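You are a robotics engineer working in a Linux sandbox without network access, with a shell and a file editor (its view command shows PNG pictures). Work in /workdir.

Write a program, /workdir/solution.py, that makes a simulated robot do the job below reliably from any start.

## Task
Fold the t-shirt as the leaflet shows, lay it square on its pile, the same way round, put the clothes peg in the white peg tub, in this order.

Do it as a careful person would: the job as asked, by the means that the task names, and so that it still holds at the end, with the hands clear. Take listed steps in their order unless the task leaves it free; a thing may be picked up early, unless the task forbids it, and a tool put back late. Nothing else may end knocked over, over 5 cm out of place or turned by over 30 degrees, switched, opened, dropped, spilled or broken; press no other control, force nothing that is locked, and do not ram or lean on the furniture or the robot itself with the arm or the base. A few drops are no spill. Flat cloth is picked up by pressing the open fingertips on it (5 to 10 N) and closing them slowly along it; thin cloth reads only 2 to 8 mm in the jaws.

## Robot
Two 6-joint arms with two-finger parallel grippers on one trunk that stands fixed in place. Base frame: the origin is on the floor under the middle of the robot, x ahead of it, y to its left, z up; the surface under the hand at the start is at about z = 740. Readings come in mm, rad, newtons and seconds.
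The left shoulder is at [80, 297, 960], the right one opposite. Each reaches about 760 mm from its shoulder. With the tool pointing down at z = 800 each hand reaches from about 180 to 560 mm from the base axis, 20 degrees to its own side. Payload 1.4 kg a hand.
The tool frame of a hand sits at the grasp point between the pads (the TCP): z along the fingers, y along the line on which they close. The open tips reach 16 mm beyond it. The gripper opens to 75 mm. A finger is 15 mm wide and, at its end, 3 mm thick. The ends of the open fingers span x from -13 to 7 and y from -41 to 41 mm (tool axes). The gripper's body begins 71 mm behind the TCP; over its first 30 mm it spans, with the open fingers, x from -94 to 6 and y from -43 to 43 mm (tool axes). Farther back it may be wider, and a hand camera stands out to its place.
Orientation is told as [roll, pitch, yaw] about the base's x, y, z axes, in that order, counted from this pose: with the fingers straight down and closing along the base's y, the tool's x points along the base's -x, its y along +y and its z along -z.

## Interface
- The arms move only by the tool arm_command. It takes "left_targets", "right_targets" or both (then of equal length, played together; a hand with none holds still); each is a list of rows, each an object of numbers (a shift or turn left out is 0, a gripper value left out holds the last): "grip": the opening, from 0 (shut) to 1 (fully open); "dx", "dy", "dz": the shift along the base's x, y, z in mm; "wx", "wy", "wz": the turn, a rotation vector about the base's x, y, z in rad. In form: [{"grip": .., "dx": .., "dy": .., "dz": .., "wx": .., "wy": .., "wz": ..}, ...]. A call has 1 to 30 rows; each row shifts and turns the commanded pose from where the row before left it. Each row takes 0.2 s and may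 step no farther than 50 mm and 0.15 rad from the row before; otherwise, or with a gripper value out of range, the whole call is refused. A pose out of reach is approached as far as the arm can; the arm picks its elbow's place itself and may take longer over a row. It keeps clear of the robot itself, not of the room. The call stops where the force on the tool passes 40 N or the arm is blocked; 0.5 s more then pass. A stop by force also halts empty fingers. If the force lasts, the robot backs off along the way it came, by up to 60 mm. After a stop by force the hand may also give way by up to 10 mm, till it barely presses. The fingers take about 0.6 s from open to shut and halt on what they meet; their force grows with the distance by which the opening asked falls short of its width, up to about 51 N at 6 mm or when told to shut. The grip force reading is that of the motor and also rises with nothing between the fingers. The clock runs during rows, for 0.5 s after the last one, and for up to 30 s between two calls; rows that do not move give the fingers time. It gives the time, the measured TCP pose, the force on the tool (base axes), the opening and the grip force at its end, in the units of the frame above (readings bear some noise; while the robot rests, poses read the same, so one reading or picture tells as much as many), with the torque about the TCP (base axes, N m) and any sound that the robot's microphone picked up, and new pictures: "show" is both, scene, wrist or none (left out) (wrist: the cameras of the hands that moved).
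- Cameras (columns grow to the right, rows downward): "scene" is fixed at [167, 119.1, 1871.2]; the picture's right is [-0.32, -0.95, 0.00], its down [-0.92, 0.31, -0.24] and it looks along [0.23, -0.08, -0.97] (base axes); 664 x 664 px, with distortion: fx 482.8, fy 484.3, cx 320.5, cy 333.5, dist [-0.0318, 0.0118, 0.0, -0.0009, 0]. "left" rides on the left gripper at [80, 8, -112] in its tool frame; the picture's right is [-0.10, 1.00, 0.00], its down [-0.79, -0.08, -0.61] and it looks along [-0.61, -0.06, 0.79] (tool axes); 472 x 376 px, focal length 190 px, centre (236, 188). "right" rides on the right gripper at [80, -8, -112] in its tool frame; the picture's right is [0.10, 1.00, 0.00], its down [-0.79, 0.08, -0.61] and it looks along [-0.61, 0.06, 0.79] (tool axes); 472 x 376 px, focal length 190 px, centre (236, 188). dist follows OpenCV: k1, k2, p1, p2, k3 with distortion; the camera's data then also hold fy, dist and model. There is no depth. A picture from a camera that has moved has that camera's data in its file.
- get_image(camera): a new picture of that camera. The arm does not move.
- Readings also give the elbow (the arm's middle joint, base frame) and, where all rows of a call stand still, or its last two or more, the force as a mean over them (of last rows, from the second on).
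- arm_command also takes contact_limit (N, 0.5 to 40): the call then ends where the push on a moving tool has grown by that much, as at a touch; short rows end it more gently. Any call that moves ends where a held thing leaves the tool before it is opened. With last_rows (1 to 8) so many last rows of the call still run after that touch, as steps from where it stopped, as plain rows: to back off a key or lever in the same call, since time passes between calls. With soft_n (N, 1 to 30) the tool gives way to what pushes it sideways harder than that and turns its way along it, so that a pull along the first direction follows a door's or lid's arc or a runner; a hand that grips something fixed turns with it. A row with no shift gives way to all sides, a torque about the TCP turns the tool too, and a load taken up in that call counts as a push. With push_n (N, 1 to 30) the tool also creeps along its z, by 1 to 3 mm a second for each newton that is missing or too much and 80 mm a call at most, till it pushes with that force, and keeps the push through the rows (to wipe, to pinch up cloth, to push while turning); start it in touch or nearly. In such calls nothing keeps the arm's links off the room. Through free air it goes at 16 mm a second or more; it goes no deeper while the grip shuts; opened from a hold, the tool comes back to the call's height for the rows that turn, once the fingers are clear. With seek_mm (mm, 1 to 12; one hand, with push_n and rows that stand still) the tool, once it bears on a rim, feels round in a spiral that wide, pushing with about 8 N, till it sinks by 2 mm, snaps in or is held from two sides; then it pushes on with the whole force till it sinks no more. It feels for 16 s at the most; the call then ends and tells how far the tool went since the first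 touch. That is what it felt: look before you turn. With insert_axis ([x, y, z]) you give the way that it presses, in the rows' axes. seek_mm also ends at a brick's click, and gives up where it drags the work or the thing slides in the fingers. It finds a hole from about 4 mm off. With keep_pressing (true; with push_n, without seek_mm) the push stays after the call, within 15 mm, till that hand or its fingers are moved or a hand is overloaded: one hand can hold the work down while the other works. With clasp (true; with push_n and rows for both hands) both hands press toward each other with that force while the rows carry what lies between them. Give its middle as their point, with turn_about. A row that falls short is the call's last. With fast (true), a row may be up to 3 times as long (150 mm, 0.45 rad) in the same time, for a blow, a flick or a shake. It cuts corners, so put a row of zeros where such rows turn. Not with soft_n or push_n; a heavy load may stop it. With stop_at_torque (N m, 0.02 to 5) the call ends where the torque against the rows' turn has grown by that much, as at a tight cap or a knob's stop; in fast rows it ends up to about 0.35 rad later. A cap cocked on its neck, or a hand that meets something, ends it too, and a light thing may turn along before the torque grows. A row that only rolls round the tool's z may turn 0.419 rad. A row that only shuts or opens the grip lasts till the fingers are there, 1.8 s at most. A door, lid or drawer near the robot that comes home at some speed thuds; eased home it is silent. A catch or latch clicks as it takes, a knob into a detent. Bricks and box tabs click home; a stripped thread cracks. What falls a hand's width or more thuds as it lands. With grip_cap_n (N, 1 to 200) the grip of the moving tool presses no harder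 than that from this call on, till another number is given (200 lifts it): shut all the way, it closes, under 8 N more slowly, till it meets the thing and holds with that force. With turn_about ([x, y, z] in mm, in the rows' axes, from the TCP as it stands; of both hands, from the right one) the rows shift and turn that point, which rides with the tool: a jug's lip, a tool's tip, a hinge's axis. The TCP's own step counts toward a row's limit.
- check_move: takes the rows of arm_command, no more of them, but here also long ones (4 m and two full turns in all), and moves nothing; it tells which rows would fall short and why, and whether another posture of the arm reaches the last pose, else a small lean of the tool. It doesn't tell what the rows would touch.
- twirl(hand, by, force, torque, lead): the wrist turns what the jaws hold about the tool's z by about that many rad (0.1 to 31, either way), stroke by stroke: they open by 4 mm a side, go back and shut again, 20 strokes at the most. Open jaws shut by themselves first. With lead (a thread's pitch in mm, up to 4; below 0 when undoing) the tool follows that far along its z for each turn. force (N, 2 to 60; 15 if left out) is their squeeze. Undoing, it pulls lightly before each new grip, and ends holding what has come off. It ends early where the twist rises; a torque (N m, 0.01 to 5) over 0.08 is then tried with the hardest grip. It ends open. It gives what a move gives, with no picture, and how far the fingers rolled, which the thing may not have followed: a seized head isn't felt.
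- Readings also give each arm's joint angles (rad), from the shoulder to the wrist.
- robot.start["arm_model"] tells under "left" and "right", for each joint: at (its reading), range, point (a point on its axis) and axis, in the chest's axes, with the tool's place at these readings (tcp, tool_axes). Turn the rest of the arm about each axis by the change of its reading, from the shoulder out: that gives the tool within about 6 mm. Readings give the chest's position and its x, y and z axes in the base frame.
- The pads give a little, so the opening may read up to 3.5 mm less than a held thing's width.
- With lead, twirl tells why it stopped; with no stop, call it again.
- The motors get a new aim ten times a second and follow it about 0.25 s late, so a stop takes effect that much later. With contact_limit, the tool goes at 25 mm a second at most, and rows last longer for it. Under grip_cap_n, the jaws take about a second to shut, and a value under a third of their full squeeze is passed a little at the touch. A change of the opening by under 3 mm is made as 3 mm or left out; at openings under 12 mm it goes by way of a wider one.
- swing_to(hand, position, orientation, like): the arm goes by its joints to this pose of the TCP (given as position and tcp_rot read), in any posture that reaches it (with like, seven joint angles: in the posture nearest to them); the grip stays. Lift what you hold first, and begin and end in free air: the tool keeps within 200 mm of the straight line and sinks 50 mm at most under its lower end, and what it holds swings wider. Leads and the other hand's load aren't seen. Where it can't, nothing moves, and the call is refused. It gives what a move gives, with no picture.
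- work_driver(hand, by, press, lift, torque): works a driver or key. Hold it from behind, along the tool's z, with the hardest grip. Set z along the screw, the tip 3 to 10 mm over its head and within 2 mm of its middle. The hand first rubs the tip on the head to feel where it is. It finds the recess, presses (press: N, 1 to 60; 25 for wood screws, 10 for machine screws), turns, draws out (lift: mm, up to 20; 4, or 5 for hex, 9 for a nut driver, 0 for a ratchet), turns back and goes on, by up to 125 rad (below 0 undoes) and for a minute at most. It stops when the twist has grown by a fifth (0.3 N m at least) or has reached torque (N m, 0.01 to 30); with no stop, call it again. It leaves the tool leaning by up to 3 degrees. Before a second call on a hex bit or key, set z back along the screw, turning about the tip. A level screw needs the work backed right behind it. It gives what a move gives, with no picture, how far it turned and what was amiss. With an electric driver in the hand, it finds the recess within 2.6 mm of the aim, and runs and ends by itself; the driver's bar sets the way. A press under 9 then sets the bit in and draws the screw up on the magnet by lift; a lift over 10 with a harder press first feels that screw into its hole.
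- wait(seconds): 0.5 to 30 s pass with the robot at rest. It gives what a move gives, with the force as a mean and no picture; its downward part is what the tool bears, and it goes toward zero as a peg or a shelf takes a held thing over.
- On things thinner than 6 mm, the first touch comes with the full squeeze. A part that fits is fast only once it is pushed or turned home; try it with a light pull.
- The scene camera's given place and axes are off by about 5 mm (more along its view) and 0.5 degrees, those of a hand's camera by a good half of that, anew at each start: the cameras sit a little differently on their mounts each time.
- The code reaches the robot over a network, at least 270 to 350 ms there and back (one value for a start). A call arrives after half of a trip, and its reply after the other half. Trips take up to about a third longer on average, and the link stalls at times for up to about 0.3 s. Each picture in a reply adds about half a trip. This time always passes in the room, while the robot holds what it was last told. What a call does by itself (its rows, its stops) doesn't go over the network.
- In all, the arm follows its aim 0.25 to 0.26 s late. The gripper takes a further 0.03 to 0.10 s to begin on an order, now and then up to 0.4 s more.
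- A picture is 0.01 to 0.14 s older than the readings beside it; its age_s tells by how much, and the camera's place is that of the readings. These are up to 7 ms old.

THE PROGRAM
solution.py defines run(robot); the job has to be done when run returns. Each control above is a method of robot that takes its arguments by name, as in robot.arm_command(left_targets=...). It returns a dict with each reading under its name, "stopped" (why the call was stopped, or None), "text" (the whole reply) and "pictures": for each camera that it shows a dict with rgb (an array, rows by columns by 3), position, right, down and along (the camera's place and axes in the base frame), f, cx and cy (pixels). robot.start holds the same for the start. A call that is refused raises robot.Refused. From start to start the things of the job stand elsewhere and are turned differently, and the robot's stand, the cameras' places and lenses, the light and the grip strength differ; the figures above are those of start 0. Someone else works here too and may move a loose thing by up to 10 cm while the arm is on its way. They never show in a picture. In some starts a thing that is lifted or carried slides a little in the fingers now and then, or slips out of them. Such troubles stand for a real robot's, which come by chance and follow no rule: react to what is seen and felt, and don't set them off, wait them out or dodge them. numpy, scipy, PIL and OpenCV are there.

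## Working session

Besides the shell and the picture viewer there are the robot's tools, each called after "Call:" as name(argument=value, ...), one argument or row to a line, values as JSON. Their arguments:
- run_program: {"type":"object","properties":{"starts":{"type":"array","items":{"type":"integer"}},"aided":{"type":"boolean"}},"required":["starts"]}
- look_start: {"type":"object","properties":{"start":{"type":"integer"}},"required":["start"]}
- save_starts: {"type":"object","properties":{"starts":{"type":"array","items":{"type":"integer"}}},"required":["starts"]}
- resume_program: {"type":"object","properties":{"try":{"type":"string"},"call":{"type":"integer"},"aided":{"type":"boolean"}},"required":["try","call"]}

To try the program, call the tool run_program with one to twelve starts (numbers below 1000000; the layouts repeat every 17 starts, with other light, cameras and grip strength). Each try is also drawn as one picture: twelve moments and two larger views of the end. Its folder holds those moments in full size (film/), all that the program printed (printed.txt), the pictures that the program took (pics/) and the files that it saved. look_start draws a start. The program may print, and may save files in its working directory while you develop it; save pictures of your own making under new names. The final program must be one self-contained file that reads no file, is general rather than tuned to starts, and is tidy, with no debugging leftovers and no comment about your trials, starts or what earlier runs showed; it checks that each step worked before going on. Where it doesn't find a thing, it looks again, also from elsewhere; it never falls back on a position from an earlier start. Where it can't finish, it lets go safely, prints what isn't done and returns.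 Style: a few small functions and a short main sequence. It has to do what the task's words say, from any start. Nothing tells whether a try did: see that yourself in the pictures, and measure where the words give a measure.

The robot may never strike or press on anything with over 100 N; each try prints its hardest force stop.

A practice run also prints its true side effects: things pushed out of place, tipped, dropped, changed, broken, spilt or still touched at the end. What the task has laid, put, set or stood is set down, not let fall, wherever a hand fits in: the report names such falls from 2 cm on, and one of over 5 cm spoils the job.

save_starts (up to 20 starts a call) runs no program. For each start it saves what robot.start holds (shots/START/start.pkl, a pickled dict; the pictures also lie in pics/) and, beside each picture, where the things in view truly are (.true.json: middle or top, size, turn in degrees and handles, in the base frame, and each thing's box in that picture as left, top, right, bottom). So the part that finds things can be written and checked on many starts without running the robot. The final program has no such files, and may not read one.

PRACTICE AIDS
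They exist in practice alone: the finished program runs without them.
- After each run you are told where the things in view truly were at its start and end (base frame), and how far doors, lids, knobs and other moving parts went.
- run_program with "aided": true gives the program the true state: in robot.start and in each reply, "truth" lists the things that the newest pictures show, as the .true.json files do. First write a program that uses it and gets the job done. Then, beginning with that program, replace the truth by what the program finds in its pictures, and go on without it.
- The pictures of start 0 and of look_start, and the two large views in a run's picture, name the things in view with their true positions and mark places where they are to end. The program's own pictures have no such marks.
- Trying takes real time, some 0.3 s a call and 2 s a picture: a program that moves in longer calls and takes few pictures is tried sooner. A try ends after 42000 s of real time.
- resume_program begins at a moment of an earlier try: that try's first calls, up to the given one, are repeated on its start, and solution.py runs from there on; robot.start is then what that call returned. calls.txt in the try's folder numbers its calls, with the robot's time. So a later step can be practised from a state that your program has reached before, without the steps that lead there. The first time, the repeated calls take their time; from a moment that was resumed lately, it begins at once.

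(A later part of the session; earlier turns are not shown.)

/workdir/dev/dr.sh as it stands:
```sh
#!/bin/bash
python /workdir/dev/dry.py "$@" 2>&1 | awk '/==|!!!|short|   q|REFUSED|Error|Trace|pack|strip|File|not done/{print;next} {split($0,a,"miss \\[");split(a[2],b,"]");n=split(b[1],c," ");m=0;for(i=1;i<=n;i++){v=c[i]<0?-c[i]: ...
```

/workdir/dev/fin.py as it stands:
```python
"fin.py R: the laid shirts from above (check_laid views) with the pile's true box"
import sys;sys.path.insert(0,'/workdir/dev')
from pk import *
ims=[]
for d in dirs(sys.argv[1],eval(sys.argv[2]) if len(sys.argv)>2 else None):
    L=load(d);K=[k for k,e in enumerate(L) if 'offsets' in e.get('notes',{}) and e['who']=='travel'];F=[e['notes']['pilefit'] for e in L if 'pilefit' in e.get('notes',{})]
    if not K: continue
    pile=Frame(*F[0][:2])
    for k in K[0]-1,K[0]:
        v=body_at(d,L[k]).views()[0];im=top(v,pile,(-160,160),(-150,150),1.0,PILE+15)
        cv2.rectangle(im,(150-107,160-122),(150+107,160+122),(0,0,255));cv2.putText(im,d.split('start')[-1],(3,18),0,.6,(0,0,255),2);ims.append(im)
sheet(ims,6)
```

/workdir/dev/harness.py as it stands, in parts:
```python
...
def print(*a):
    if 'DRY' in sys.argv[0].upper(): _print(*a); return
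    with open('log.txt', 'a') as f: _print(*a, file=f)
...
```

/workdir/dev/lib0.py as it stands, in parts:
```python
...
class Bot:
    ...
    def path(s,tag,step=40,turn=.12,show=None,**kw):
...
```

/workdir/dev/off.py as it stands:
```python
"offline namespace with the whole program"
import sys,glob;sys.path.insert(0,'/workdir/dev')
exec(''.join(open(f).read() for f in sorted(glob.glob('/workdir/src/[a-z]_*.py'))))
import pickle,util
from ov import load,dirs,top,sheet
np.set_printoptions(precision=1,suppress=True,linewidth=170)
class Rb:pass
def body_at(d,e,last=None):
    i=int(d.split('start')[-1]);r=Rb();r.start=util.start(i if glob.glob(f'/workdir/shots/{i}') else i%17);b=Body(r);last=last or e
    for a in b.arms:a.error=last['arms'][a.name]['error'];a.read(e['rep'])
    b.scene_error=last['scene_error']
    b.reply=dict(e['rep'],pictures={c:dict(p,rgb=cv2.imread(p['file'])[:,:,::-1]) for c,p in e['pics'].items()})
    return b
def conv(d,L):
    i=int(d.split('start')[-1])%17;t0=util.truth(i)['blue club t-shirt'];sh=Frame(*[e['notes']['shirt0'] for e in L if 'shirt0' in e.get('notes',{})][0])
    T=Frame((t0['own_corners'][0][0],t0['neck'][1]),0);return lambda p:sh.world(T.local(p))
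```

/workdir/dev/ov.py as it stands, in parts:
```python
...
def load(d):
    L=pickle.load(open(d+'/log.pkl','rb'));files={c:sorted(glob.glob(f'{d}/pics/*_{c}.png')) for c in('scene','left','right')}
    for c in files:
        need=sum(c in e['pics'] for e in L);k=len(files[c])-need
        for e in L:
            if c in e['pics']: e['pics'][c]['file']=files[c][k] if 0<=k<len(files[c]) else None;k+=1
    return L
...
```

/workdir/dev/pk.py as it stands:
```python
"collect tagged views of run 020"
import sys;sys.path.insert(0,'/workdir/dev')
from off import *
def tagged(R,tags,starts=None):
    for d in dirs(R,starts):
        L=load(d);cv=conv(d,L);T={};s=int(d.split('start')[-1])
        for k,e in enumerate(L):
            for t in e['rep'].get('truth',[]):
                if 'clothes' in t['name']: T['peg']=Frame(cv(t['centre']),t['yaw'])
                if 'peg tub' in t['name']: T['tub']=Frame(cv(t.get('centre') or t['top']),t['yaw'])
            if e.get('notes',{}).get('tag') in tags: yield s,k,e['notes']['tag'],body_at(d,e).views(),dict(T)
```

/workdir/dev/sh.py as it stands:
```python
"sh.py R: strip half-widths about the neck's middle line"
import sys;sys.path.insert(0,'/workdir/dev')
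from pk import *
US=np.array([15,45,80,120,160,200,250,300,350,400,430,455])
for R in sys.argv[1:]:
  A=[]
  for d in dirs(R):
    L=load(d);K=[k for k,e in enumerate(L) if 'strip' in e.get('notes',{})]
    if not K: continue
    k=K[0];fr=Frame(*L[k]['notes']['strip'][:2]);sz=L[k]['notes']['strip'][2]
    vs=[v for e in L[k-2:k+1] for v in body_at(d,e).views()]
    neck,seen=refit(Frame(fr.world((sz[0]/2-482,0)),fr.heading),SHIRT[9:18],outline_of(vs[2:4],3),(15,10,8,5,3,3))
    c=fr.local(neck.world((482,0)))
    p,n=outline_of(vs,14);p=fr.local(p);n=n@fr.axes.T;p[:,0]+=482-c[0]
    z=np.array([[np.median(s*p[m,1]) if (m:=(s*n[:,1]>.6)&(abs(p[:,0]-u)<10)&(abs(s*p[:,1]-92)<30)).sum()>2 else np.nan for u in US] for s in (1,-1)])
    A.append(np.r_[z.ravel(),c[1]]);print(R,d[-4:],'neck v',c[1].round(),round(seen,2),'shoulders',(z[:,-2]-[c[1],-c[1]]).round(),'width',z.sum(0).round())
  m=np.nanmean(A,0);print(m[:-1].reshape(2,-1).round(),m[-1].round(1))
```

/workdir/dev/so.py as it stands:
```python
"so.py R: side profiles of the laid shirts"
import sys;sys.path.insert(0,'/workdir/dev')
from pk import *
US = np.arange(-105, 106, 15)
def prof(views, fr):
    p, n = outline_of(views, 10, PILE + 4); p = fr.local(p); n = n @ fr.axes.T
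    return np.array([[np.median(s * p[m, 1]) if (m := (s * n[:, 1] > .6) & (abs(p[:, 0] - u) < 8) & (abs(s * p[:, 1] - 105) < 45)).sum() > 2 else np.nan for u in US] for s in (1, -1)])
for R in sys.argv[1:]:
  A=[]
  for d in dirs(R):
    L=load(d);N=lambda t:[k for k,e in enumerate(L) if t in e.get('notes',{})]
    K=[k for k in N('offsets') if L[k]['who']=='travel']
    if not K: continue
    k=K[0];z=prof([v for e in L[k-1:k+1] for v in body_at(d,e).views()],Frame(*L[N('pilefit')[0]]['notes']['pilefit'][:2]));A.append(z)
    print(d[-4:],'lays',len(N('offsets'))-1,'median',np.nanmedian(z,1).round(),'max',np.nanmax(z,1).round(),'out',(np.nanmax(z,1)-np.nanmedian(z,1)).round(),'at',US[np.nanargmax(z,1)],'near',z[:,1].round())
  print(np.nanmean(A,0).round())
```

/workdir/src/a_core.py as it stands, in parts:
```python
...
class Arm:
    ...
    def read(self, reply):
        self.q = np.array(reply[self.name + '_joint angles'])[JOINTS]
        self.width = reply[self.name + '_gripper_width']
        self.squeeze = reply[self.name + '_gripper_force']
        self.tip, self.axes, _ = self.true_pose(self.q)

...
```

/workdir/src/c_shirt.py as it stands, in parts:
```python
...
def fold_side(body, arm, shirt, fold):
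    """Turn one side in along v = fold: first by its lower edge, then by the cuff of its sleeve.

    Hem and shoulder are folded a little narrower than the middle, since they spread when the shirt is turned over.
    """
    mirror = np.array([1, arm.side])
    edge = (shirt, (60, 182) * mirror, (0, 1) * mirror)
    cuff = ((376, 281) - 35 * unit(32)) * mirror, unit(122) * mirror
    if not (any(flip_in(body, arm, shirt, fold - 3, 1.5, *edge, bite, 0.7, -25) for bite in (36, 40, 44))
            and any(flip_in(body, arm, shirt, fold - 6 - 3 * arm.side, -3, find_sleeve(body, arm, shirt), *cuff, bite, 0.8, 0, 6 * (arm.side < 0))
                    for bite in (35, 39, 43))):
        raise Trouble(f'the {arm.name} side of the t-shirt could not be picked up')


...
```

```bash
cd /workdir && grep -h -B2 '!!' runs/0{2,3}*/log.txt | grep -A1 -v '^--' | awk '/!!/{print prev " :: " $0} !/!!/{prev=$2}' | sed -E 's/row [0-9]+/row N/; s/[0-9]+(\.[0-9]+)?/#/g' | cut -c1-170 | sort | uniq -c | sort -rn | head -20; python - <<'E' 2>&1 | grep -v "WARN\|Warn\|nanm"
import sys,glob;sys.path.insert(0,'/workdir/dev')
from pk import *
import collections
for d in sorted(glob.glob('/workdir/runs/0*')):
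    try: L=load(d)
    except Exception: continue
    last={};out=[]
    for k,e in enumerate(L):
        for t in e.get('rep',{}).get('truth',[]) or []:
            n=t['name'];c=np.array(t.get('centre') or t.get('top'))
            if 'shirt' in n and 'pile' not in n: continue
            if n in last and np.linalg.norm(c[:2]-last[n][1][:2])>25 and c[2]<800 and not('clothes' in n and k-last[n][0]>0 and abs(c[1]-last[n][1][1])>150): out.append((n[:14],last[n][0],k,e['who'],(c-last[n][1]).round().tolist()))
            last[n]=(k,c)
    if out: print(d[-14:],out[:3])
E
```

```text
      4 travel ::     !! right hand out of reach, approached as far as the arm can: row N (row #: the arm would meet the other arm; short by # mm and # rad)
      4 travel ::     !! left hand out of reach, approached as far as the arm can: row N (row #: the arm would meet the other arm; short by # mm and # rad)
      3 grab ::     !! left hand out of reach, approached as far as the arm can: row N (row #: the arm would meet the robot's body; short by # mm and # rad)
      2 travel ::     !! stopped in row N (right hand): the held thing left the tool; the commanded pose is now the measured one
      2 pinch ::     !! stopped in row N (left hand): the force on the tool passed its limit at # N (the readings are from after the stop); the commanded pose is now the measured
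      1 travel ::     !! heard: thud | stopped in row N (right hand): the held thing left the tool; the commanded pose is now the measured one
      1 travel ::     !! heard: thud | stopped in row N (left hand): the held thing left the tool; the commanded pose is now the measured one
      1 press ::     !! stopped in row N (right hand): the force on the tool passed its limit at # N (the readings are from after the stop); the commanded pose is now the measure
      1 pinch_end ::     !! stopped in row N (left hand): the held thing left the tool; the commanded pose is now the measured one
      1 pinch ::     !! stopped in row N (right hand): the force on the tool passed its limit at # N (the readings are from after the stop); the commanded pose is now the measure
      1 let_go ::     !! stopped in row N (right hand): the arm was blocked; the commanded pose is now the measured one
      1 let_go ::     !! stopped in row N (right hand): the arm was blocked (arm near the robot's body); the commanded pose is now the measured one
      1 hover ::     !! stopped in row N (right hand): the force on the tool passed its limit at # N (the readings are from after the stop); the commanded pose is now the measure
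uns/005_start5 [('landing cloth', 40, 41, 'flip', [34.0, 268.0, 2.0])]
uns/013_start0 [('clothes peg', 107, 108, 'hover', [-28.0, 27.0, -85.0])]
uns/013_start2 [('clothes peg', 116, 117, 'pick_peg', [-14.0, 46.0, 44.0]), ('clothes peg', 126, 127, 'set_down', [2.0, -35.0, -12.0]), ('clothes peg', 137, 138, 'pick_peg', [-8.0, 34.0, 39.0])]
uns/013_start6 [('clothes peg', 101, 102, 'set_down', [-44.0, 21.0, -1.0])]
uns/014_start0 [('clothes peg', 120, 121, 'finish', [43.0, 83.0, -225.0])]
ns/014_start10 [('clothes peg', 116, 117, 'finish', [71.0, -26.0, -213.0])]
uns/014_start2 [('clothes peg', 126, 127, 'finish', [59.0, -27.0, -205.0])]
uns/014_start4 [('clothes peg', 106, 107, 'set_down', [-38.0, -4.0, 2.0])]
uns/014_start7 [('clothes peg', 121, 122, 'finish', [52.0, -36.0, -202.0])]
uns/014_start8 [('clothes peg', 98, 99, 'pick_peg', [76.0, -16.0, 0.0])]
ns/015_start12 [('clothes peg', 49, 50, 'pick_peg', [-21.0, 109.0, 19.0]), ('clothes peg', 53, 54, 'hover', [-74.0, 12.0, -56.0]), ('clothes peg', 56, 57, 'set_down', [71.0, -7.0, 12.0])]
ns/016_start12 [('clothes peg', 108, 109, 'pick_peg', [51.0, -32.0, 0.0]), ('clothes peg', 109, 110, 'travel', [25.0, -16.0, 0.0])]
uns/016_start2 [('clothes peg', 93, 94, 'pick_peg', [-47.0, 82.0, 0.0])]
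ns/018_start23 [('clothes peg', 95, 96, 'pick_peg', [30.0, 67.0, 0.0])]
ns/019_start24 [('clothes peg', 91, 92, 'pick_peg', [62.0, 65.0, 0.0])]
ns/020_start18 [('clothes peg', 30, 31, 'grab', [-67.0, -32.0, 0.0])]
ns/020_start36 [('clothes peg', 34, 35, 'travel', [44.0, 106.0, -50.0])]
ns/020_start54 [('clothes peg', 51, 52, 'run', [27.0, 11.0, -66.0])]
ns/020_start58 [('clothes peg', 50, 51, 'travel', [76.0, -52.0, -52.0])]
ns/020_start62 [('clothes peg', 34, 35, 'grab', [84.0, 20.0, 0.0])]
s/022_start128 [('clothes peg', 109, 110, 'pick_peg', [-34.0, -51.0, 0.0])]
```

```bash
cd /workdir && cp -r src dev/src_r031 && python - <<'E'
import sys;sys.path.insert(0,'dev')
from ed import *
f='src/c_shirt.py'
s=open(f).read()
s=s.replace("fold - 3, 1.5, *edge","fold - 5, 2, *edge").replace("fold - 6 - 3 * arm.side, -3,","fold - 6, -3,")
open(f,'w').write(s)
E
diff dev/src_r031/c_shirt.py src/c_shirt.py; python dev/build.py h2 x10; cat dev/x10.py | head -20; dev/dr.sh 0 2>&1 | tail -5
```

```text
40,41c40,41
<     if not (any(flip_in(body, arm, shirt, fold - 3, 1.5, *edge, bite, 0.7, -25) for bite in (36, 40, 44))
<             and any(flip_in(body, arm, shirt, fold - 6 - 3 * arm.side, -3, find_sleeve(body, arm, shirt), *cuff, bite, 0.8, 0, 6 * (arm.side < 0))
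---
>     if not (any(flip_in(body, arm, shirt, fold - 5, 2, *edge, bite, 0.7, -25) for bite in (36, 40, 44))
>             and any(flip_in(body, arm, shirt, fold - 6, -3, find_sleeve(body, arm, shirt), *cuff, bite, 0.8, 0, 6 * (arm.side < 0))
_run = run
def run(robot):
    aided = 'truth' in robot.start
    if type(robot).__name__ == 'Fake':
        wrap('measure_strip', before=lambda b, s, *a: stage(b, s, -242, 242, 98))
        wrap('measure_pack', before=lambda b, s, *a: stage(b, s, -118, 118, 98))
        wrap('fold_hem', before=lambda b, s, *a: b.robot.paint([Frame(s.world((-242 - 188, 0)), 0).world(np.r_[NECK, [(250, -100), (250, 100)]])]))
        wrap('lay_on_pile', lambda r, b, *a: b.robot.paint([]))
        globals()['check_laid'] = lambda *a: None
        globals()['press'] = lambda b, g, f, p=press: p(b, g, False)
    if aided:
        wrap('pull_square', lambda *a: WATCH.clear(), lambda *a: WATCH.update({'carry', 'let_go'}))
        wrap('check_laid', lambda r, b, p: on_pile(b, p, 'laid'))
    _run(robot)
 66 swivel    t=187.0 T=77802 l tip [442.8  14.8 737.5] miss [ -6.4   3.  -10.5] F [0, 0, 0] w 75.0 0 
   pack [361.3  16.3] -17.1 [228.3 197.5]
   q peg set (np.float64(406.96528062833306), np.float64(8.029049557463251), np.float64(-179.99662324080379)) [407.    8.1 760.9] tub (584.0, 408.0, -105.0)
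   q peg set (np.float64(587.4950393066932), np.float64(403.73091568275163), np.float64(-103.98565066459285)) [583.5 404.7 763.6] tub (584.0, 408.0, -105.0)
== time 329.9
```

Call:
run_program(
  starts=[3009,3011,3012,3013,3014,3015,3018,3019,3020,3022,3023,3024],
)

```text
start 3009: the program ran to its end; ended at 369 s after 135 calls; force stops 0; side effects: none; picture: runs/032_start3009/film.png
truly, at the start (base frame, mm): blue club t-shirt middle [434.0, 30.0, 742.0], its own corners (two of the hem, then the upper outer ends) [[174.0, -152.0, 742.0], [174.0, 212.0, 743.0], [561.0, 305.0, 743.0], [561.0, -245.0, 743.0]], the middle of its top edge [658.0, 30.0, 742.0], 100% lying open; clothes peg middle [428.0, -221.0, 748.0], turned 5.0 degrees; white peg tub top [584.0, 408.0, 744.0], turned -105.0 degrees; folded blue t-shirt middle [339.0, 411.0, 771.0], turned -88.0 degrees; folded blue t-shirt middle [350.0, 405.0, 750.0], turned -90.0 degrees; field tray middle [315.0, -397.0, 755.0], turned -90.0 degrees; landing cloth middle [547.0, -381.0, 769.0], its own corners [[525.0, -363.0, 767.0], [570.0, -483.0, 745.0], [479.0, -280.0, 766.0], [564.0, -322.0, 740.0]], 16% lying open
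truly, at the end (base frame, mm): blue club t-shirt middle [339.0, 411.0, 797.0], its own corners (two of the hem, then the upper outer ends) [[425.0, 475.0, 790.0], [422.0, 351.0, 783.0], [393.0, 455.0, 807.0], [383.0, 376.0, 808.0]], the middle of its top edge [464.0, 407.0, 775.0], 27% lying open; clothes peg middle [595.0, 403.0, 752.0], turned 73.0 degrees; white peg tub top [583.0, 410.0, 744.0], turned -104.0 degrees; folded blue t-shirt middle [339.0, 412.0, 771.0], turned -88.0 degrees; folded blue t-shirt middle [349.0, 405.0, 750.0], turned -90.0 degrees; field tray middle [315.0, -397.0, 755.0], turned -90.0 degrees; landing cloth middle [547.0, -381.0, 769.0], its own corners [[525.0, -363.0, 767.0], [570.0, -483.0, 745.0], [479.0, -280.0, 766.0], [564.0, -322.0, 740.0]], 16% lying open; peg tub middle [583.0, 410.0, 756.0], turned -104.0 degrees

start 3011: the program ran to its end; ended at 372 s after 137 calls; force stops 0; side effects: none; picture: runs/032_start3011/film.png
truly, at the start (base frame, mm): blue club t-shirt middle [434.0, -20.0, 742.0], its own corners (two of the hem, then the upper outer ends) [[174.0, -202.0, 742.0], [174.0, 162.0, 743.0], [561.0, 255.0, 743.0], [561.0, -295.0, 743.0]], the middle of its top edge [658.0, -20.0, 742.0], 100% lying open; clothes peg middle [386.0, -232.0, 748.0], turned 17.0 degrees; white peg tub top [566.0, 408.0, 744.0], turned -66.0 degrees; folded blue t-shirt middle [323.0, 381.0, 771.0], turned -100.0 degrees; folded blue t-shirt middle [331.0, 365.0, 750.0], turned -102.0 degrees; peg tub middle [566.0, 408.0, 756.0], turned -66.0 degrees; field tray middle [315.0, -447.0, 755.0], turned -90.0 degrees; leaflet middle [756.0, 326.0, 873.0], turned -88.0 degrees
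truly, at the end (base frame, mm): blue club t-shirt middle [309.0, 373.0, 795.0], its own corners (two of the hem, then the upper outer ends) [[395.0, 403.0, 800.0], [400.0, 309.0, 786.0], [366.0, 426.0, 812.0], [319.0, 295.0, 791.0]], the middle of its top edge [433.0, 357.0, 783.0], 27% lying open; clothes peg middle [558.0, 410.0, 752.0], turned -69.0 degrees; white peg tub top [566.0, 408.0, 744.0], turned -66.0 degrees; folded blue t-shirt middle [323.0, 381.0, 771.0], turned -100.0 degrees; field tray middle [315.0, -447.0, 755.0], turned -90.0 degrees; folded blue t-shirt middle [331.0, 365.0, 750.0], turned -102.0 degrees; landing cloth middle [547.0, -431.0, 769.0], its own corners [[525.0, -413.0, 767.0], [570.0, -533.0, 745.0], [479.0, -330.0, 766.0], [564.0, -372.0, 740.0]], 16% lying open; peg tub middle [566.0, 408.0, 756.0], turned -66.0 degrees

start 3012: the program ran to its end; ended at 442 s after 162 calls; force stops 0; side effects: none; picture: runs/032_start3012/film.png
truly, at the start (base frame, mm): blue club t-shirt middle [484.0, 80.0, 742.0], its own corners (two of the hem, then the upper outer ends) [[224.0, -102.0, 742.0], [224.0, 262.0, 743.0], [611.0, 355.0, 743.0], [611.0, -195.0, 743.0]], the middle of its top edge [708.0, 80.0, 742.0], 100% lying open; clothes peg middle [397.0, -182.0, 748.0], turned -24.0 degrees; white peg tub top [632.0, 454.0, 744.0], turned -82.0 degrees; folded blue t-shirt middle [375.0, 496.0, 771.0], turned -92.0 degrees; folded blue t-shirt middle [384.0, 486.0, 750.0], turned -95.0 degrees; peg tub middle [632.0, 454.0, 756.0], turned -82.0 degrees; field tray middle [365.0, -347.0, 755.0], turned -90.0 degrees
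truly, at the end (base frame, mm): blue club t-shirt middle [351.0, 490.0, 794.0], its own corners (two of the hem, then the upper outer ends) [[435.0, 518.0, 792.0], [422.0, 421.0, 799.0], [418.0, 528.0, 812.0], [390.0, 441.0, 795.0]], the middle of its top edge [478.0, 495.0, 783.0], 28% lying open; clothes peg middle [630.0, 461.0, 752.0], turned 98.0 degrees; white peg tub top [625.0, 452.0, 744.0], turned -82.0 degrees; folded blue t-shirt middle [375.0, 496.0, 771.0], turned -92.0 degrees; folded blue t-shirt middle [384.0, 486.0, 750.0], turned -95.0 degrees; field tray middle [365.0, -347.0, 755.0], turned -90.0 degrees; landing cloth middle [597.0, -331.0, 769.0], its own corners [[575.0, -313.0, 767.0], [620.0, -433.0, 745.0], [529.0, -230.0, 766.0], [614.0, -272.0, 740.0]], 16% lying open

start 3013: the program ran to its end; ended at 358 s after 127 calls; force stops 0; side effects: none; picture: runs/032_start3013/film.png
truly, at the start (base frame, mm): blue club t-shirt middle [434.0, -20.0, 742.0], its own corners (two of the hem, then the upper outer ends) [[174.0, -202.0, 742.0], [174.0, 162.0, 743.0], [561.0, 255.0, 743.0], [561.0, -295.0, 743.0]], the middle of its top edge [658.0, -20.0, 742.0], 100% lying open; clothes peg middle [379.0, -260.0, 748.0], turned 11.0 degrees; white peg tub top [591.0, 393.0, 744.0], turned -83.0 degrees; folded blue t-shirt middle [363.0, 389.0, 771.0], turned -83.0 degrees; folded blue t-shirt middle [377.0, 387.0, 750.0], turned -86.0 degrees; field tray middle [315.0, -447.0, 755.0], turned -90.0 degrees; landing cloth middle [547.0, -431.0, 769.0], its own corners [[525.0, -413.0, 767.0], [570.0, -533.0, 745.0], [479.0, -330.0, 766.0], [564.0, -372.0, 740.0]], 16% lying open
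truly, at the end (base frame, mm): blue club t-shirt middle [353.0, 388.0, 794.0], its own corners (two of the hem, then the upper outer ends) [[441.0, 463.0, 792.0], [448.0, 354.0, 795.0], [402.0, 447.0, 812.0], [388.0, 334.0, 791.0]], the middle of its top edge [483.0, 417.0, 778.0], 29% lying open; clothes peg middle [592.0, 395.0, 752.0], turned 96.0 degrees; white peg tub top [590.0, 393.0, 744.0], turned -83.0 degrees; field tray middle [315.0, -447.0, 755.0], turned -90.0 degrees; folded blue t-shirt middle [363.0, 389.0, 771.0], turned -83.0 degrees; folded blue t-shirt middle [377.0, 387.0, 750.0], turned -86.0 degrees; landing cloth middle [547.0, -431.0, 769.0], its own corners [[525.0, -413.0, 767.0], [570.0, -533.0, 745.0], [479.0, -330.0, 766.0], [564.0, -372.0, 740.0]], 16% lying open; peg tub middle [590.0, 393.0, 756.0], turned -83.0 degrees

start 3014: the program ran to its end; ended at 373 s after 128 calls; force stops 0; side effects: none; picture: runs/032_start3014/film.png
truly, at the start (base frame, mm): blue club t-shirt middle [434.0, 30.0, 742.0], its own corners (two of the hem, then the upper outer ends) [[174.0, -152.0, 742.0], [174.0, 212.0, 743.0], [561.0, 305.0, 743.0], [561.0, -245.0, 743.0]], the middle of its top edge [658.0, 30.0, 742.0], 100% lying open; clothes peg middle [405.0, -200.0, 748.0], turned -17.0 degrees; white peg tub top [559.0, 431.0, 744.0], turned -118.0 degrees; folded blue t-shirt middle [316.0, 416.0, 771.0], turned -93.0 degrees; folded blue t-shirt middle [325.0, 405.0, 750.0], turned -95.0 degrees; peg tub middle [559.0, 431.0, 756.0], turned -118.0 degrees; field tray middle [315.0, -397.0, 755.0], turned -90.0 degrees
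truly, at the end (base frame, mm): blue club t-shirt middle [314.0, 418.0, 794.0], its own corners (two of the hem, then the upper outer ends) [[412.0, 508.0, 790.0], [408.0, 358.0, 784.0], [376.0, 463.0, 802.0], [345.0, 354.0, 792.0]], the middle of its top edge [440.0, 407.0, 776.0], 28% lying open; clothes peg middle [566.0, 432.0, 752.0], turned 61.0 degrees; white peg tub top [557.0, 433.0, 744.0], turned -118.0 degrees; folded blue t-shirt middle [316.0, 416.0, 771.0], turned -93.0 degrees; folded blue t-shirt middle [325.0, 405.0, 750.0], turned -95.0 degrees; field tray middle [315.0, -397.0, 755.0], turned -90.0 degrees; landing cloth middle [547.0, -381.0, 769.0], its own corners [[525.0, -363.0, 767.0], [570.0, -483.0, 745.0], [479.0, -280.0, 766.0], [564.0, -322.0, 740.0]], 16% lying open; peg tub middle [557.0, 433.0, 756.0], turned -118.0 degrees

start 3015: the program ran to its end; ended at 384 s after 137 calls; force stops 0; side effects: none; picture: runs/032_start3015/film.png
truly, at the start (base frame, mm): blue club t-shirt middle [434.0, 80.0, 742.0], its own corners (two of the hem, then the upper outer ends) [[174.0, -102.0, 742.0], [174.0, 262.0, 743.0], [561.0, 355.0, 743.0], [561.0, -195.0, 743.0]], the middle of its top edge [658.0, 80.0, 742.0], 100% lying open; clothes peg middle [346.0, -184.0, 748.0], turned 1.0 degrees; white peg tub top [533.0, 503.0, 744.0], turned -107.0 degrees; folded blue t-shirt middle [309.0, 500.0, 771.0], turned -88.0 degrees; folded blue t-shirt middle [319.0, 494.0, 750.0], turned -90.0 degrees; field tray middle [315.0, -347.0, 755.0], turned -90.0 degrees; peg tub middle [533.0, 503.0, 756.0], turned -107.0 degrees; landing cloth middle [547.0, -331.0, 769.0], its own corners [[525.0, -313.0, 767.0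], [570.0, -433.0, 745.0], [479.0, -230.0, 766.0], [564.0, -272.0, 740.0]], 16% lying open
truly, at the end (base frame, mm): blue club t-shirt middle [312.0, 499.0, 794.0], its own corners (two of the hem, then the upper outer ends) [[397.0, 586.0, 783.0], [411.0, 441.0, 786.0], [386.0, 537.0, 801.0], [344.0, 455.0, 790.0]], the middle of its top edge [433.0, 504.0, 775.0], 29% lying open; clothes peg middle [548.0, 501.0, 752.0], turned 71.0 degrees; white peg tub top [532.0, 504.0, 744.0], turned -107.0 degrees; folded blue t-shirt middle [309.0, 500.0, 771.0], turned -88.0 degrees; folded blue t-shirt middle [319.0, 494.0, 750.0], turned -90.0 degrees; field tray middle [315.0, -347.0, 755.0], turned -90.0 degrees; peg tub middle [532.0, 504.0, 756.0], turned -107.0 degrees; landing cloth middle [547.0, -331.0, 769.0], its own corners [[525.0, -313.0, 767.0], [570.0, -433.0, 745.0], [479.0, -230.0, 766.0], [564.0, -272.0, 740.0]], 16% lying open

start 3018: the program ran to its end; ended at 354 s after 126 calls; force stops 0; side effects: none; picture: runs/032_start3018/film.png
truly, at the start (base frame, mm): blue club t-shirt middle [434.0, -70.0, 742.0], its own corners (two of the hem, then the upper outer ends) [[174.0, -252.0, 742.0], [174.0, 112.0, 743.0], [561.0, 205.0, 743.0], [561.0, -345.0, 743.0]], the middle of its top edge [658.0, -70.0, 742.0], 100% lying open; clothes peg middle [323.0, -333.0, 748.0], turned -2.0 degrees; white peg tub top [588.0, 283.0, 744.0], turned -96.0 degrees; folded blue t-shirt middle [369.0, 339.0, 771.0], turned -84.0 degrees; field tray middle [315.0, -497.0, 755.0], turned -90.0 degrees; folded blue t-shirt middle [383.0, 336.0, 750.0], turned -87.0 degrees; landing cloth middle [547.0, -481.0, 769.0], its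 own corners [[525.0, -463.0, 767.0], [570.0, -583.0, 745.0], [479.0, -380.0, 766.0], [564.0, -422.0, 740.0]], 16% lying open; peg tub middle [588.0, 283.0, 756.0], turned -96.0 degrees
truly, at the end (base frame, mm): blue club t-shirt middle [365.0, 343.0, 798.0], its own corners (two of the hem, then the upper outer ends) [[447.0, 401.0, 789.0], [446.0, 278.0, 795.0], [446.0, 394.0, 794.0], [404.0, 287.0, 804.0]], the middle of its top edge [491.0, 358.0, 777.0], 26% lying open; clothes peg middle [585.0, 290.0, 752.0], turned 86.0 degrees; white peg tub top [586.0, 283.0, 744.0], turned -96.0 degrees; field tray middle [315.0, -497.0, 755.0], turned -90.0 degrees; folded blue t-shirt middle [368.0, 339.0, 771.0], turned -84.0 degrees; folded blue t-shirt middle [382.0, 336.0, 750.0], turned -87.0 degrees; landing cloth middle [547.0, -481.0, 769.0], its own corners [[525.0, -463.0, 767.0], [570.0, -583.0, 745.0], [479.0, -380.0, 766.0], [564.0, -422.0, 740.0]], 16% lying open

start 3019: the program ran to its end; ended at 370 s after 134 calls; force stops 0; side effects: none; picture: runs/032_start3019/film.png
truly, at the start (base frame, mm): blue club t-shirt middle [434.0, 30.0, 742.0], its own corners (two of the hem, then the upper outer ends) [[174.0, -152.0, 742.0], [174.0, 212.0, 743.0], [561.0, 305.0, 743.0], [561.0, -245.0, 743.0]], the middle of its top edge [658.0, 30.0, 742.0], 100% lying open; clothes peg middle [322.0, -224.0, 748.0], turned 3.0 degrees; white peg tub top [562.0, 449.0, 744.0], turned -59.0 degrees; folded blue t-shirt middle [319.0, 402.0, 771.0], turned -86.0 degrees; folded blue t-shirt middle [333.0, 398.0, 750.0], turned -88.0 degrees; field tray middle [315.0, -397.0, 755.0], turned -90.0 degrees; peg tub middle [562.0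, 449.0, 756.0], turned -59.0 degrees; landing cloth middle [547.0, -381.0, 769.0], its own corners [[525.0, -363.0, 767.0], [570.0, -483.0, 745.0], [479.0, -280.0, 766.0], [564.0, -322.0, 740.0]], 16% lying open
truly, at the end (base frame, mm): blue club t-shirt middle [314.0, 405.0, 794.0], its own corners (two of the hem, then the upper outer ends) [[404.0, 486.0, 787.0], [407.0, 372.0, 789.0], [371.0, 457.0, 798.0], [348.0, 351.0, 798.0]], the middle of its top edge [442.0, 419.0, 779.0], 29% lying open; clothes peg middle [559.0, 458.0, 752.0], turned -60.0 degrees; white peg tub top [562.0, 449.0, 744.0], turned -59.0 degrees; folded blue t-shirt middle [319.0, 402.0, 771.0], turned -86.0 degrees; folded blue t-shirt middle [333.0, 398.0, 750.0], turned -88.0 degrees; field tray middle [315.0, -397.0, 755.0], turned -90.0 degrees; landing cloth middle [547.0, -381.0, 769.0], its own corners [[525.0, -363.0, 767.0], [570.0, -483.0, 745.0], [479.0, -280.0, 766.0], [564.0, -322.0, 740.0]], 16% lying open; peg tub middle [562.0, 449.0, 756.0], turned -59.0 degrees

start 3020: the program ran to its end; ended at 392 s after 141 calls; force stops 0; side effects: none; picture: runs/032_start3020/film.png
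truly, at the start (base frame, mm): blue club t-shirt middle [434.0, -20.0, 742.0], its own corners (two of the hem, then the upper outer ends) [[174.0, -202.0, 742.0], [174.0, 162.0, 743.0], [561.0, 255.0, 743.0], [561.0, -295.0, 743.0]], the middle of its top edge [658.0, -20.0, 742.0], 100% lying open; clothes peg middle [399.0, -231.0, 748.0], turned -13.0 degrees; white peg tub top [587.0, 365.0, 744.0], turned -90.0 degrees; folded blue t-shirt middle [378.0, 400.0, 771.0], turned -88.0 degrees; folded blue t-shirt middle [388.0, 393.0, 750.0], turned -91.0 degrees; field tray middle [315.0, -447.0, 755.0], turned -90.0 degrees; landing cloth middle [547.0, -431.0, 769.0], its own corners [[525.0, -413.0, 767.0], [570.0, -533.0, 745.0], [479.0, -330.0, 766.0], [564.0, -372.0, 740.0]], 16% lying open; peg tub middle [587.0, 365.0, 756.0], turned -90.0 degrees
truly, at the end (base frame, mm): blue club t-shirt middle [382.0, 401.0, 794.0], its own corners (two of the hem, then the upper outer ends) [[458.0, 498.0, 792.0], [486.0, 354.0, 788.0], [420.0, 457.0, 814.0], [438.0, 356.0, 791.0]], the middle of its top edge [503.0, 389.0, 780.0], 28% lying open; clothes peg middle [581.0, 367.0, 752.0], turned 89.0 degrees; white peg tub top [585.0, 365.0, 744.0], turned -90.0 degrees; field tray middle [315.0, -447.0, 755.0], turned -90.0 degrees; folded blue t-shirt middle [378.0, 400.0, 771.0], turned -88.0 degrees; folded blue t-shirt middle [388.0, 393.0, 750.0], turned -91.0 degrees; landing cloth middle [547.0, -431.0, 769.0], its own corners [[525.0, -413.0, 767.0], [570.0, -533.0, 745.0], [479.0, -330.0, 766.0], [564.0, -372.0, 740.0]], 16% lying open; peg tub middle [585.0, 365.0, 756.0], turned -90.0 degrees

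start 3022: the program ran to its end; ended at 380 s after 127 calls; force stops 0; side effects: none; picture: runs/032_start3022/film.png
truly, at the start (base frame, mm): blue club t-shirt middle [434.0, 30.0, 742.0], its own corners (two of the hem, then the upper outer ends) [[174.0, -152.0, 742.0], [174.0, 212.0, 743.0], [561.0, 305.0, 743.0], [561.0, -245.0, 743.0]], the middle of its top edge [658.0, 30.0, 742.0], 100% lying open; clothes peg middle [290.0, -190.0, 748.0], turned -1.0 degrees; white peg tub top [593.0, 421.0, 744.0], turned -88.0 degrees; folded blue t-shirt middle [378.0, 459.0, 771.0], turned -92.0 degrees; folded blue t-shirt middle [387.0, 449.0, 750.0], turned -94.0 degrees; field tray middle [315.0, -397.0, 755.0], turned -90.0 degrees; peg tub middle [593.0, 421.0, 756.0], turned -88.0 degrees; landing cloth middle [547.0, -381.0, 769.0], its own corners [[525.0, -363.0, 767.0], [570.0, -483.0, 745.0], [479.0, -280.0, 766.0], [564.0, -322.0, 740.0]], 16% lying open
truly, at the end (base frame, mm): blue club t-shirt middle [378.0, 453.0, 796.0], its own corners (two of the hem, then the upper outer ends) [[471.0, 512.0, 784.0], [468.0, 402.0, 787.0], [454.0, 470.0, 803.0], [408.0, 400.0, 793.0]], the middle of its top edge [498.0, 450.0, 780.0], 28% lying open; clothes peg middle [605.0, 424.0, 752.0], turned 89.0 degrees; white peg tub top [592.0, 422.0, 744.0], turned -88.0 degrees; folded blue t-shirt middle [378.0, 459.0, 771.0], turned -92.0 degrees; field tray middle [315.0, -397.0, 755.0], turned -90.0 degrees; folded blue t-shirt middle [387.0, 449.0, 750.0], turned -94.0 degrees; landing cloth middle [547.0, -381.0, 769.0], its own corners [[525.0, -363.0, 767.0], [570.0, -483.0, 745.0], [479.0, -280.0, 766.0], [564.0, -322.0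, 740.0]], 16% lying open; peg tub middle [592.0, 422.0, 756.0], turned -88.0 degrees

start 3023: the program ran to its end; ended at 359 s after 123 calls; force stops 0; side effects: none; picture: runs/032_start3023/film.png
truly, at the start (base frame, mm): blue club t-shirt middle [434.0, 80.0, 742.0], its own corners (two of the hem, then the upper outer ends) [[174.0, -102.0, 742.0], [174.0, 262.0, 743.0], [561.0, 355.0, 743.0], [561.0, -195.0, 743.0]], the middle of its top edge [658.0, 80.0, 742.0], 100% lying open; clothes peg middle [327.0, -169.0, 748.0], turned 9.0 degrees; white peg tub top [560.0, 517.0, 744.0], turned -87.0 degrees; folded blue t-shirt middle [333.0, 454.0, 771.0], turned -81.0 degrees; folded blue t-shirt middle [347.0, 455.0, 750.0], turned -84.0 degrees; field tray middle [315.0, -347.0, 755.0], turned -90.0 degrees; landing cloth middle [547.0, -331.0, 769.0], its own corners [[525.0, -313.0, 767.0], [570.0, -433.0, 745.0], [479.0, -230.0, 766.0], [564.0, -272.0, 740.0]], 16% lying open; peg tub middle [560.0, 517.0, 756.0], turned -87.0 degrees
truly, at the end (base frame, mm): blue club t-shirt middle [332.0, 457.0, 795.0], its own corners (two of the hem, then the upper outer ends) [[425.0, 505.0, 787.0], [440.0, 421.0, 783.0], [390.0, 515.0, 810.0], [363.0, 415.0, 790.0]], the middle of its top edge [448.0, 486.0, 781.0], 27% lying open; clothes peg middle [577.0, 512.0, 752.0], turned 90.0 degrees; white peg tub top [560.0, 518.0, 744.0], turned -87.0 degrees; folded blue t-shirt middle [333.0, 454.0, 771.0], turned -81.0 degrees; folded blue t-shirt middle [347.0, 455.0, 750.0], turned -84.0 degrees; field tray middle [315.0, -347.0, 755.0], turned -90.0 degrees; landing cloth middle [547.0, -331.0, 769.0], its own corners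 [[525.0, -313.0, 767.0], [570.0, -433.0, 745.0], [479.0, -230.0, 766.0], [564.0, -272.0, 740.0]], 16% lying open; peg tub middle [560.0, 518.0, 756.0], turned -87.0 degrees

start 3024: the program ran to its end; ended at 351 s after 124 calls; force stops 0; side effects: none; picture: runs/032_start3024/film.png
truly, at the start (base frame, mm): blue club t-shirt middle [434.0, 30.0, 742.0], its own corners (two of the hem, then the upper outer ends) [[174.0, -152.0, 742.0], [174.0, 212.0, 743.0], [561.0, 305.0, 743.0], [561.0, -245.0, 743.0]], the middle of its top edge [658.0, 30.0, 742.0], 100% lying open; clothes peg middle [316.0, -231.0, 748.0], turned -27.0 degrees; white peg tub top [544.0, 477.0, 744.0], turned -80.0 degrees; folded blue t-shirt middle [316.0, 404.0, 771.0], turned -97.0 degrees; folded blue t-shirt middle [325.0, 390.0, 750.0], turned -99.0 degrees; field tray middle [315.0, -397.0, 755.0], turned -90.0 degrees; peg tub middle [544.0, 477.0, 756.0], turned -80.0 degrees; landing cloth middle [547.0, -381.0, 769.0], its own corners [[525.0, -363.0, 767.0], [570.0, -483.0, 745.0], [479.0, -280.0, 766.0], [564.0, -322.0, 740.0]], 16% lying open
truly, at the end (base frame, mm): blue club t-shirt middle [314.0, 406.0, 795.0], its own corners (two of the hem, then the upper outer ends) [[396.0, 469.0, 797.0], [402.0, 333.0, 785.0], [373.0, 441.0, 811.0], [352.0, 362.0, 794.0]], the middle of its top edge [434.0, 407.0, 783.0], 29% lying open; clothes peg middle [542.0, 482.0, 752.0], turned 100.0 degrees; white peg tub top [543.0, 477.0, 744.0], turned -80.0 degrees; folded blue t-shirt middle [316.0, 405.0, 771.0], turned -97.0 degrees; field tray middle [315.0, -397.0, 755.0], turned -90.0 degrees; folded blue t-shirt middle [325.0, 390.0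, 750.0], turned -99.0 degrees; landing cloth middle [547.0, -381.0, 769.0], its own corners [[525.0, -363.0, 767.0], [570.0, -483.0, 745.0], [479.0, -280.0, 766.0], [564.0, -322.0, 740.0]], 16% lying open; peg tub middle [543.0, 477.0, 756.0], turned -80.0 degrees
```

```bash
cd /workdir; python dev/so.py 032 2>&1 | grep -v "WARN\|Warn\|nanm"; python dev/sh.py 032 2>&1 | grep -v "WARN\|Warn\|nanm" | cut -c1-200; python dev/lt.py 032 2>&1 | grep -v "WARN\|Warn\|nanm"; grep -h '!!\|Not done' runs/032*/log.txt runs/032*/printed.txt | cut -c1-200; python dev/fin.py 032 2>&1 | grep -v "WARN\|Warn\|nanm"
```

```text
3009 lays 1 median [ 97. 104.] max [102. 106.] out [5. 2.] at [ 45 -30] near [ 92. 101.]
3011 lays 1 median [ 89. 113.] max [ 94. 116.] out [4. 2.] at [60 45] near [ 89. 110.]
3012 lays 1 median [ 93. 115.] max [ 95. 123.] out [2. 8.] at [30 45] near [ 94. 115.]
3013 lays 1 median [103. 103.] max [107. 105.] out [5. 2.] at [  60 -105] near [103. 103.]
3014 lays 2 median [100. 102.] max [105. 109.] out [6. 7.] at [90 75] near [97. 98.]
3015 lays 2 median [101. 112.] max [109. 118.] out [8. 6.] at [75 75] near [101. 100.]
3018 lays 1 median [98. 97.] max [103. 107.] out [4. 9.] at [45 30] near [95. 89.]
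3019 lays 1 median [103. 100.] max [117. 104.] out [14.  4.] at [  60 -105] near [ 98. 103.]
3020 lays 1 median [ 99. 105.] max [113. 109.] out [15.  4.] at [60 75] near [ 96. 101.]
3022 lays 2 median [ 93. 116.] max [ 98. 122.] out [5. 6.] at [60 60] near [ 90. 100.]
3023 lays 1 median [ 99. 101.] max [104. 110.] out [5. 9.] at [45 75] near [97. 96.]
3024 lays 1 median [105. 109.] max [119. 110.] out [14.  1.] at [60  0] near [ 96. 109.]
[[ 95.  96.  96.  96.  96.  98.  99.  99. 101. 102. 103. 104. 102.  97.  90.]
 [103. 102. 102. 103. 104. 105. 106. 107. 107. 109. 109. 109. 109. 106.  99.]]
032 3009 neck v 3.0 1.0 shoulders [79. 90.] width [158. 165. 174. 183. 189. 191. 192. 192. 188. 179. 170. 161.]
032 3011 neck v -3.0 1.0 shoulders [81. 86.] width [167. 173. 179. 183. 184. 184. 183. 182. 178. 172. 167. 162.]
032 3012 neck v -1.0 1.0 shoulders [91. 90.] width [175. 181. 188. 195. 199. 196. 197. 194. 190. 185. 181. 176.]
032 3013 neck v 3.0 1.0 shoulders [77. 93.] width [168. 171. 179. 187. 194. 196. 195. 191. 185. 177. 170. 163.]
032 3014 neck v 5.0 1.0 shoulders [79. 90.] width [173. 179. 182. 186. 189. 193. 191. 184. 179. 173. 169. 165.]
032 3015 neck v 7.0 1.0 shoulders [77. 95.] width [162. 167. 170. 179. 187. 189. 189. 187. 181. 175. 172. 168.]
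032 3018 neck v 4.0 1.0 shoulders [77. 87.] width [159. 162. 171. 174. 174. 173. 176. 177. 172. 167. 164. 161.]
032 3019 neck v 1.0 1.0 shoulders [81. 87.] width [170. 175. 184. 191. 194. 193. 192. 188. 181. 174. 168. 163.]
032 3020 neck v -3.0 1.0 shoulders [83. 88.] width [169. 177. 182. 189. 189. 188. 189. 185. 179. 174. 170. 166.]
032 3022 neck v -2.0 1.0 shoulders [81. 88.] width [157. 162. 170. 180. 186. 187. 187. 186. 181. 177. 170. 164.]
032 3023 neck v 10.0 1.0 shoulders [77. 98.] width [166. 172. 181. 187. 193. 195. 196. 192. 184. 180. 176. 170.]
032 3024 neck v 2.0 1.0 shoulders [81. 98.] width [182. 190. 192. 199. 201. 201. 199. 193. 188. 184. 179. 174.]
[[83. 86. 90. 93. 95. 95. 96. 95. 91. 87. 83. 79.]
 [84. 87. 90. 93. 95. 95. 95. 93. 91. 90. 89. 87.]] 2.2
032 3009 final out [5. 2.] max/print [116.  95.] | lay [ 38. -11.   0.] 111.0
032 3011 final out [4. 2.] max/print [102. 107.] | lay [ 27. -11.   0.] 101.0
032 3012 final out [2. 8.] max/print [105. 117.] | lay [25. -3.  4.] 109.0
032 3013 final out [5. 2.] max/print [104. 108.] | lay [23.  1.  4.] 105.0
032 3014 final out [6. 7.] max/print [114. 100.] | lay [ 27. -16.  -4.] 115.0 lay [ 24. -10.  -4.] 114.0
032 3015 final out [8. 6.] max/print [115. 112.] | lay [ 23. -20.  -4.] 123.0 lay [23. -9.  0.] 120.0
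032 3018 final out [4. 9.] max/print [102. 111.] | lay [41.  4.  8.] 104.0
032 3019 final out [14.  4.] max/print [116. 102.] | lay [29.  9.  8.] 110.0
032 3020 final out [15.  4.] max/print [118. 105.] | lay [ 34. -13.  -4.] 114.0
032 3022 final out [5. 6.] max/print [111. 109.] | lay [ 19. -16.  -2.] 103.0 lay [ 21. -11.   0.] 113.0
032 3023 final out [5. 9.] max/print [102. 116.] | lay [27. -5.  4.] 106.0
032 3024 final out [14.  1.] max/print [113. 116.] | lay [24. -1.  0.] 115.0
    !! stopped in row 3 (right hand): the held thing left the tool; the commanded pose is now the measured one
    !! stopped in row 3 (left hand): the held thing left the tool; the commanded pose is now the measured one
```

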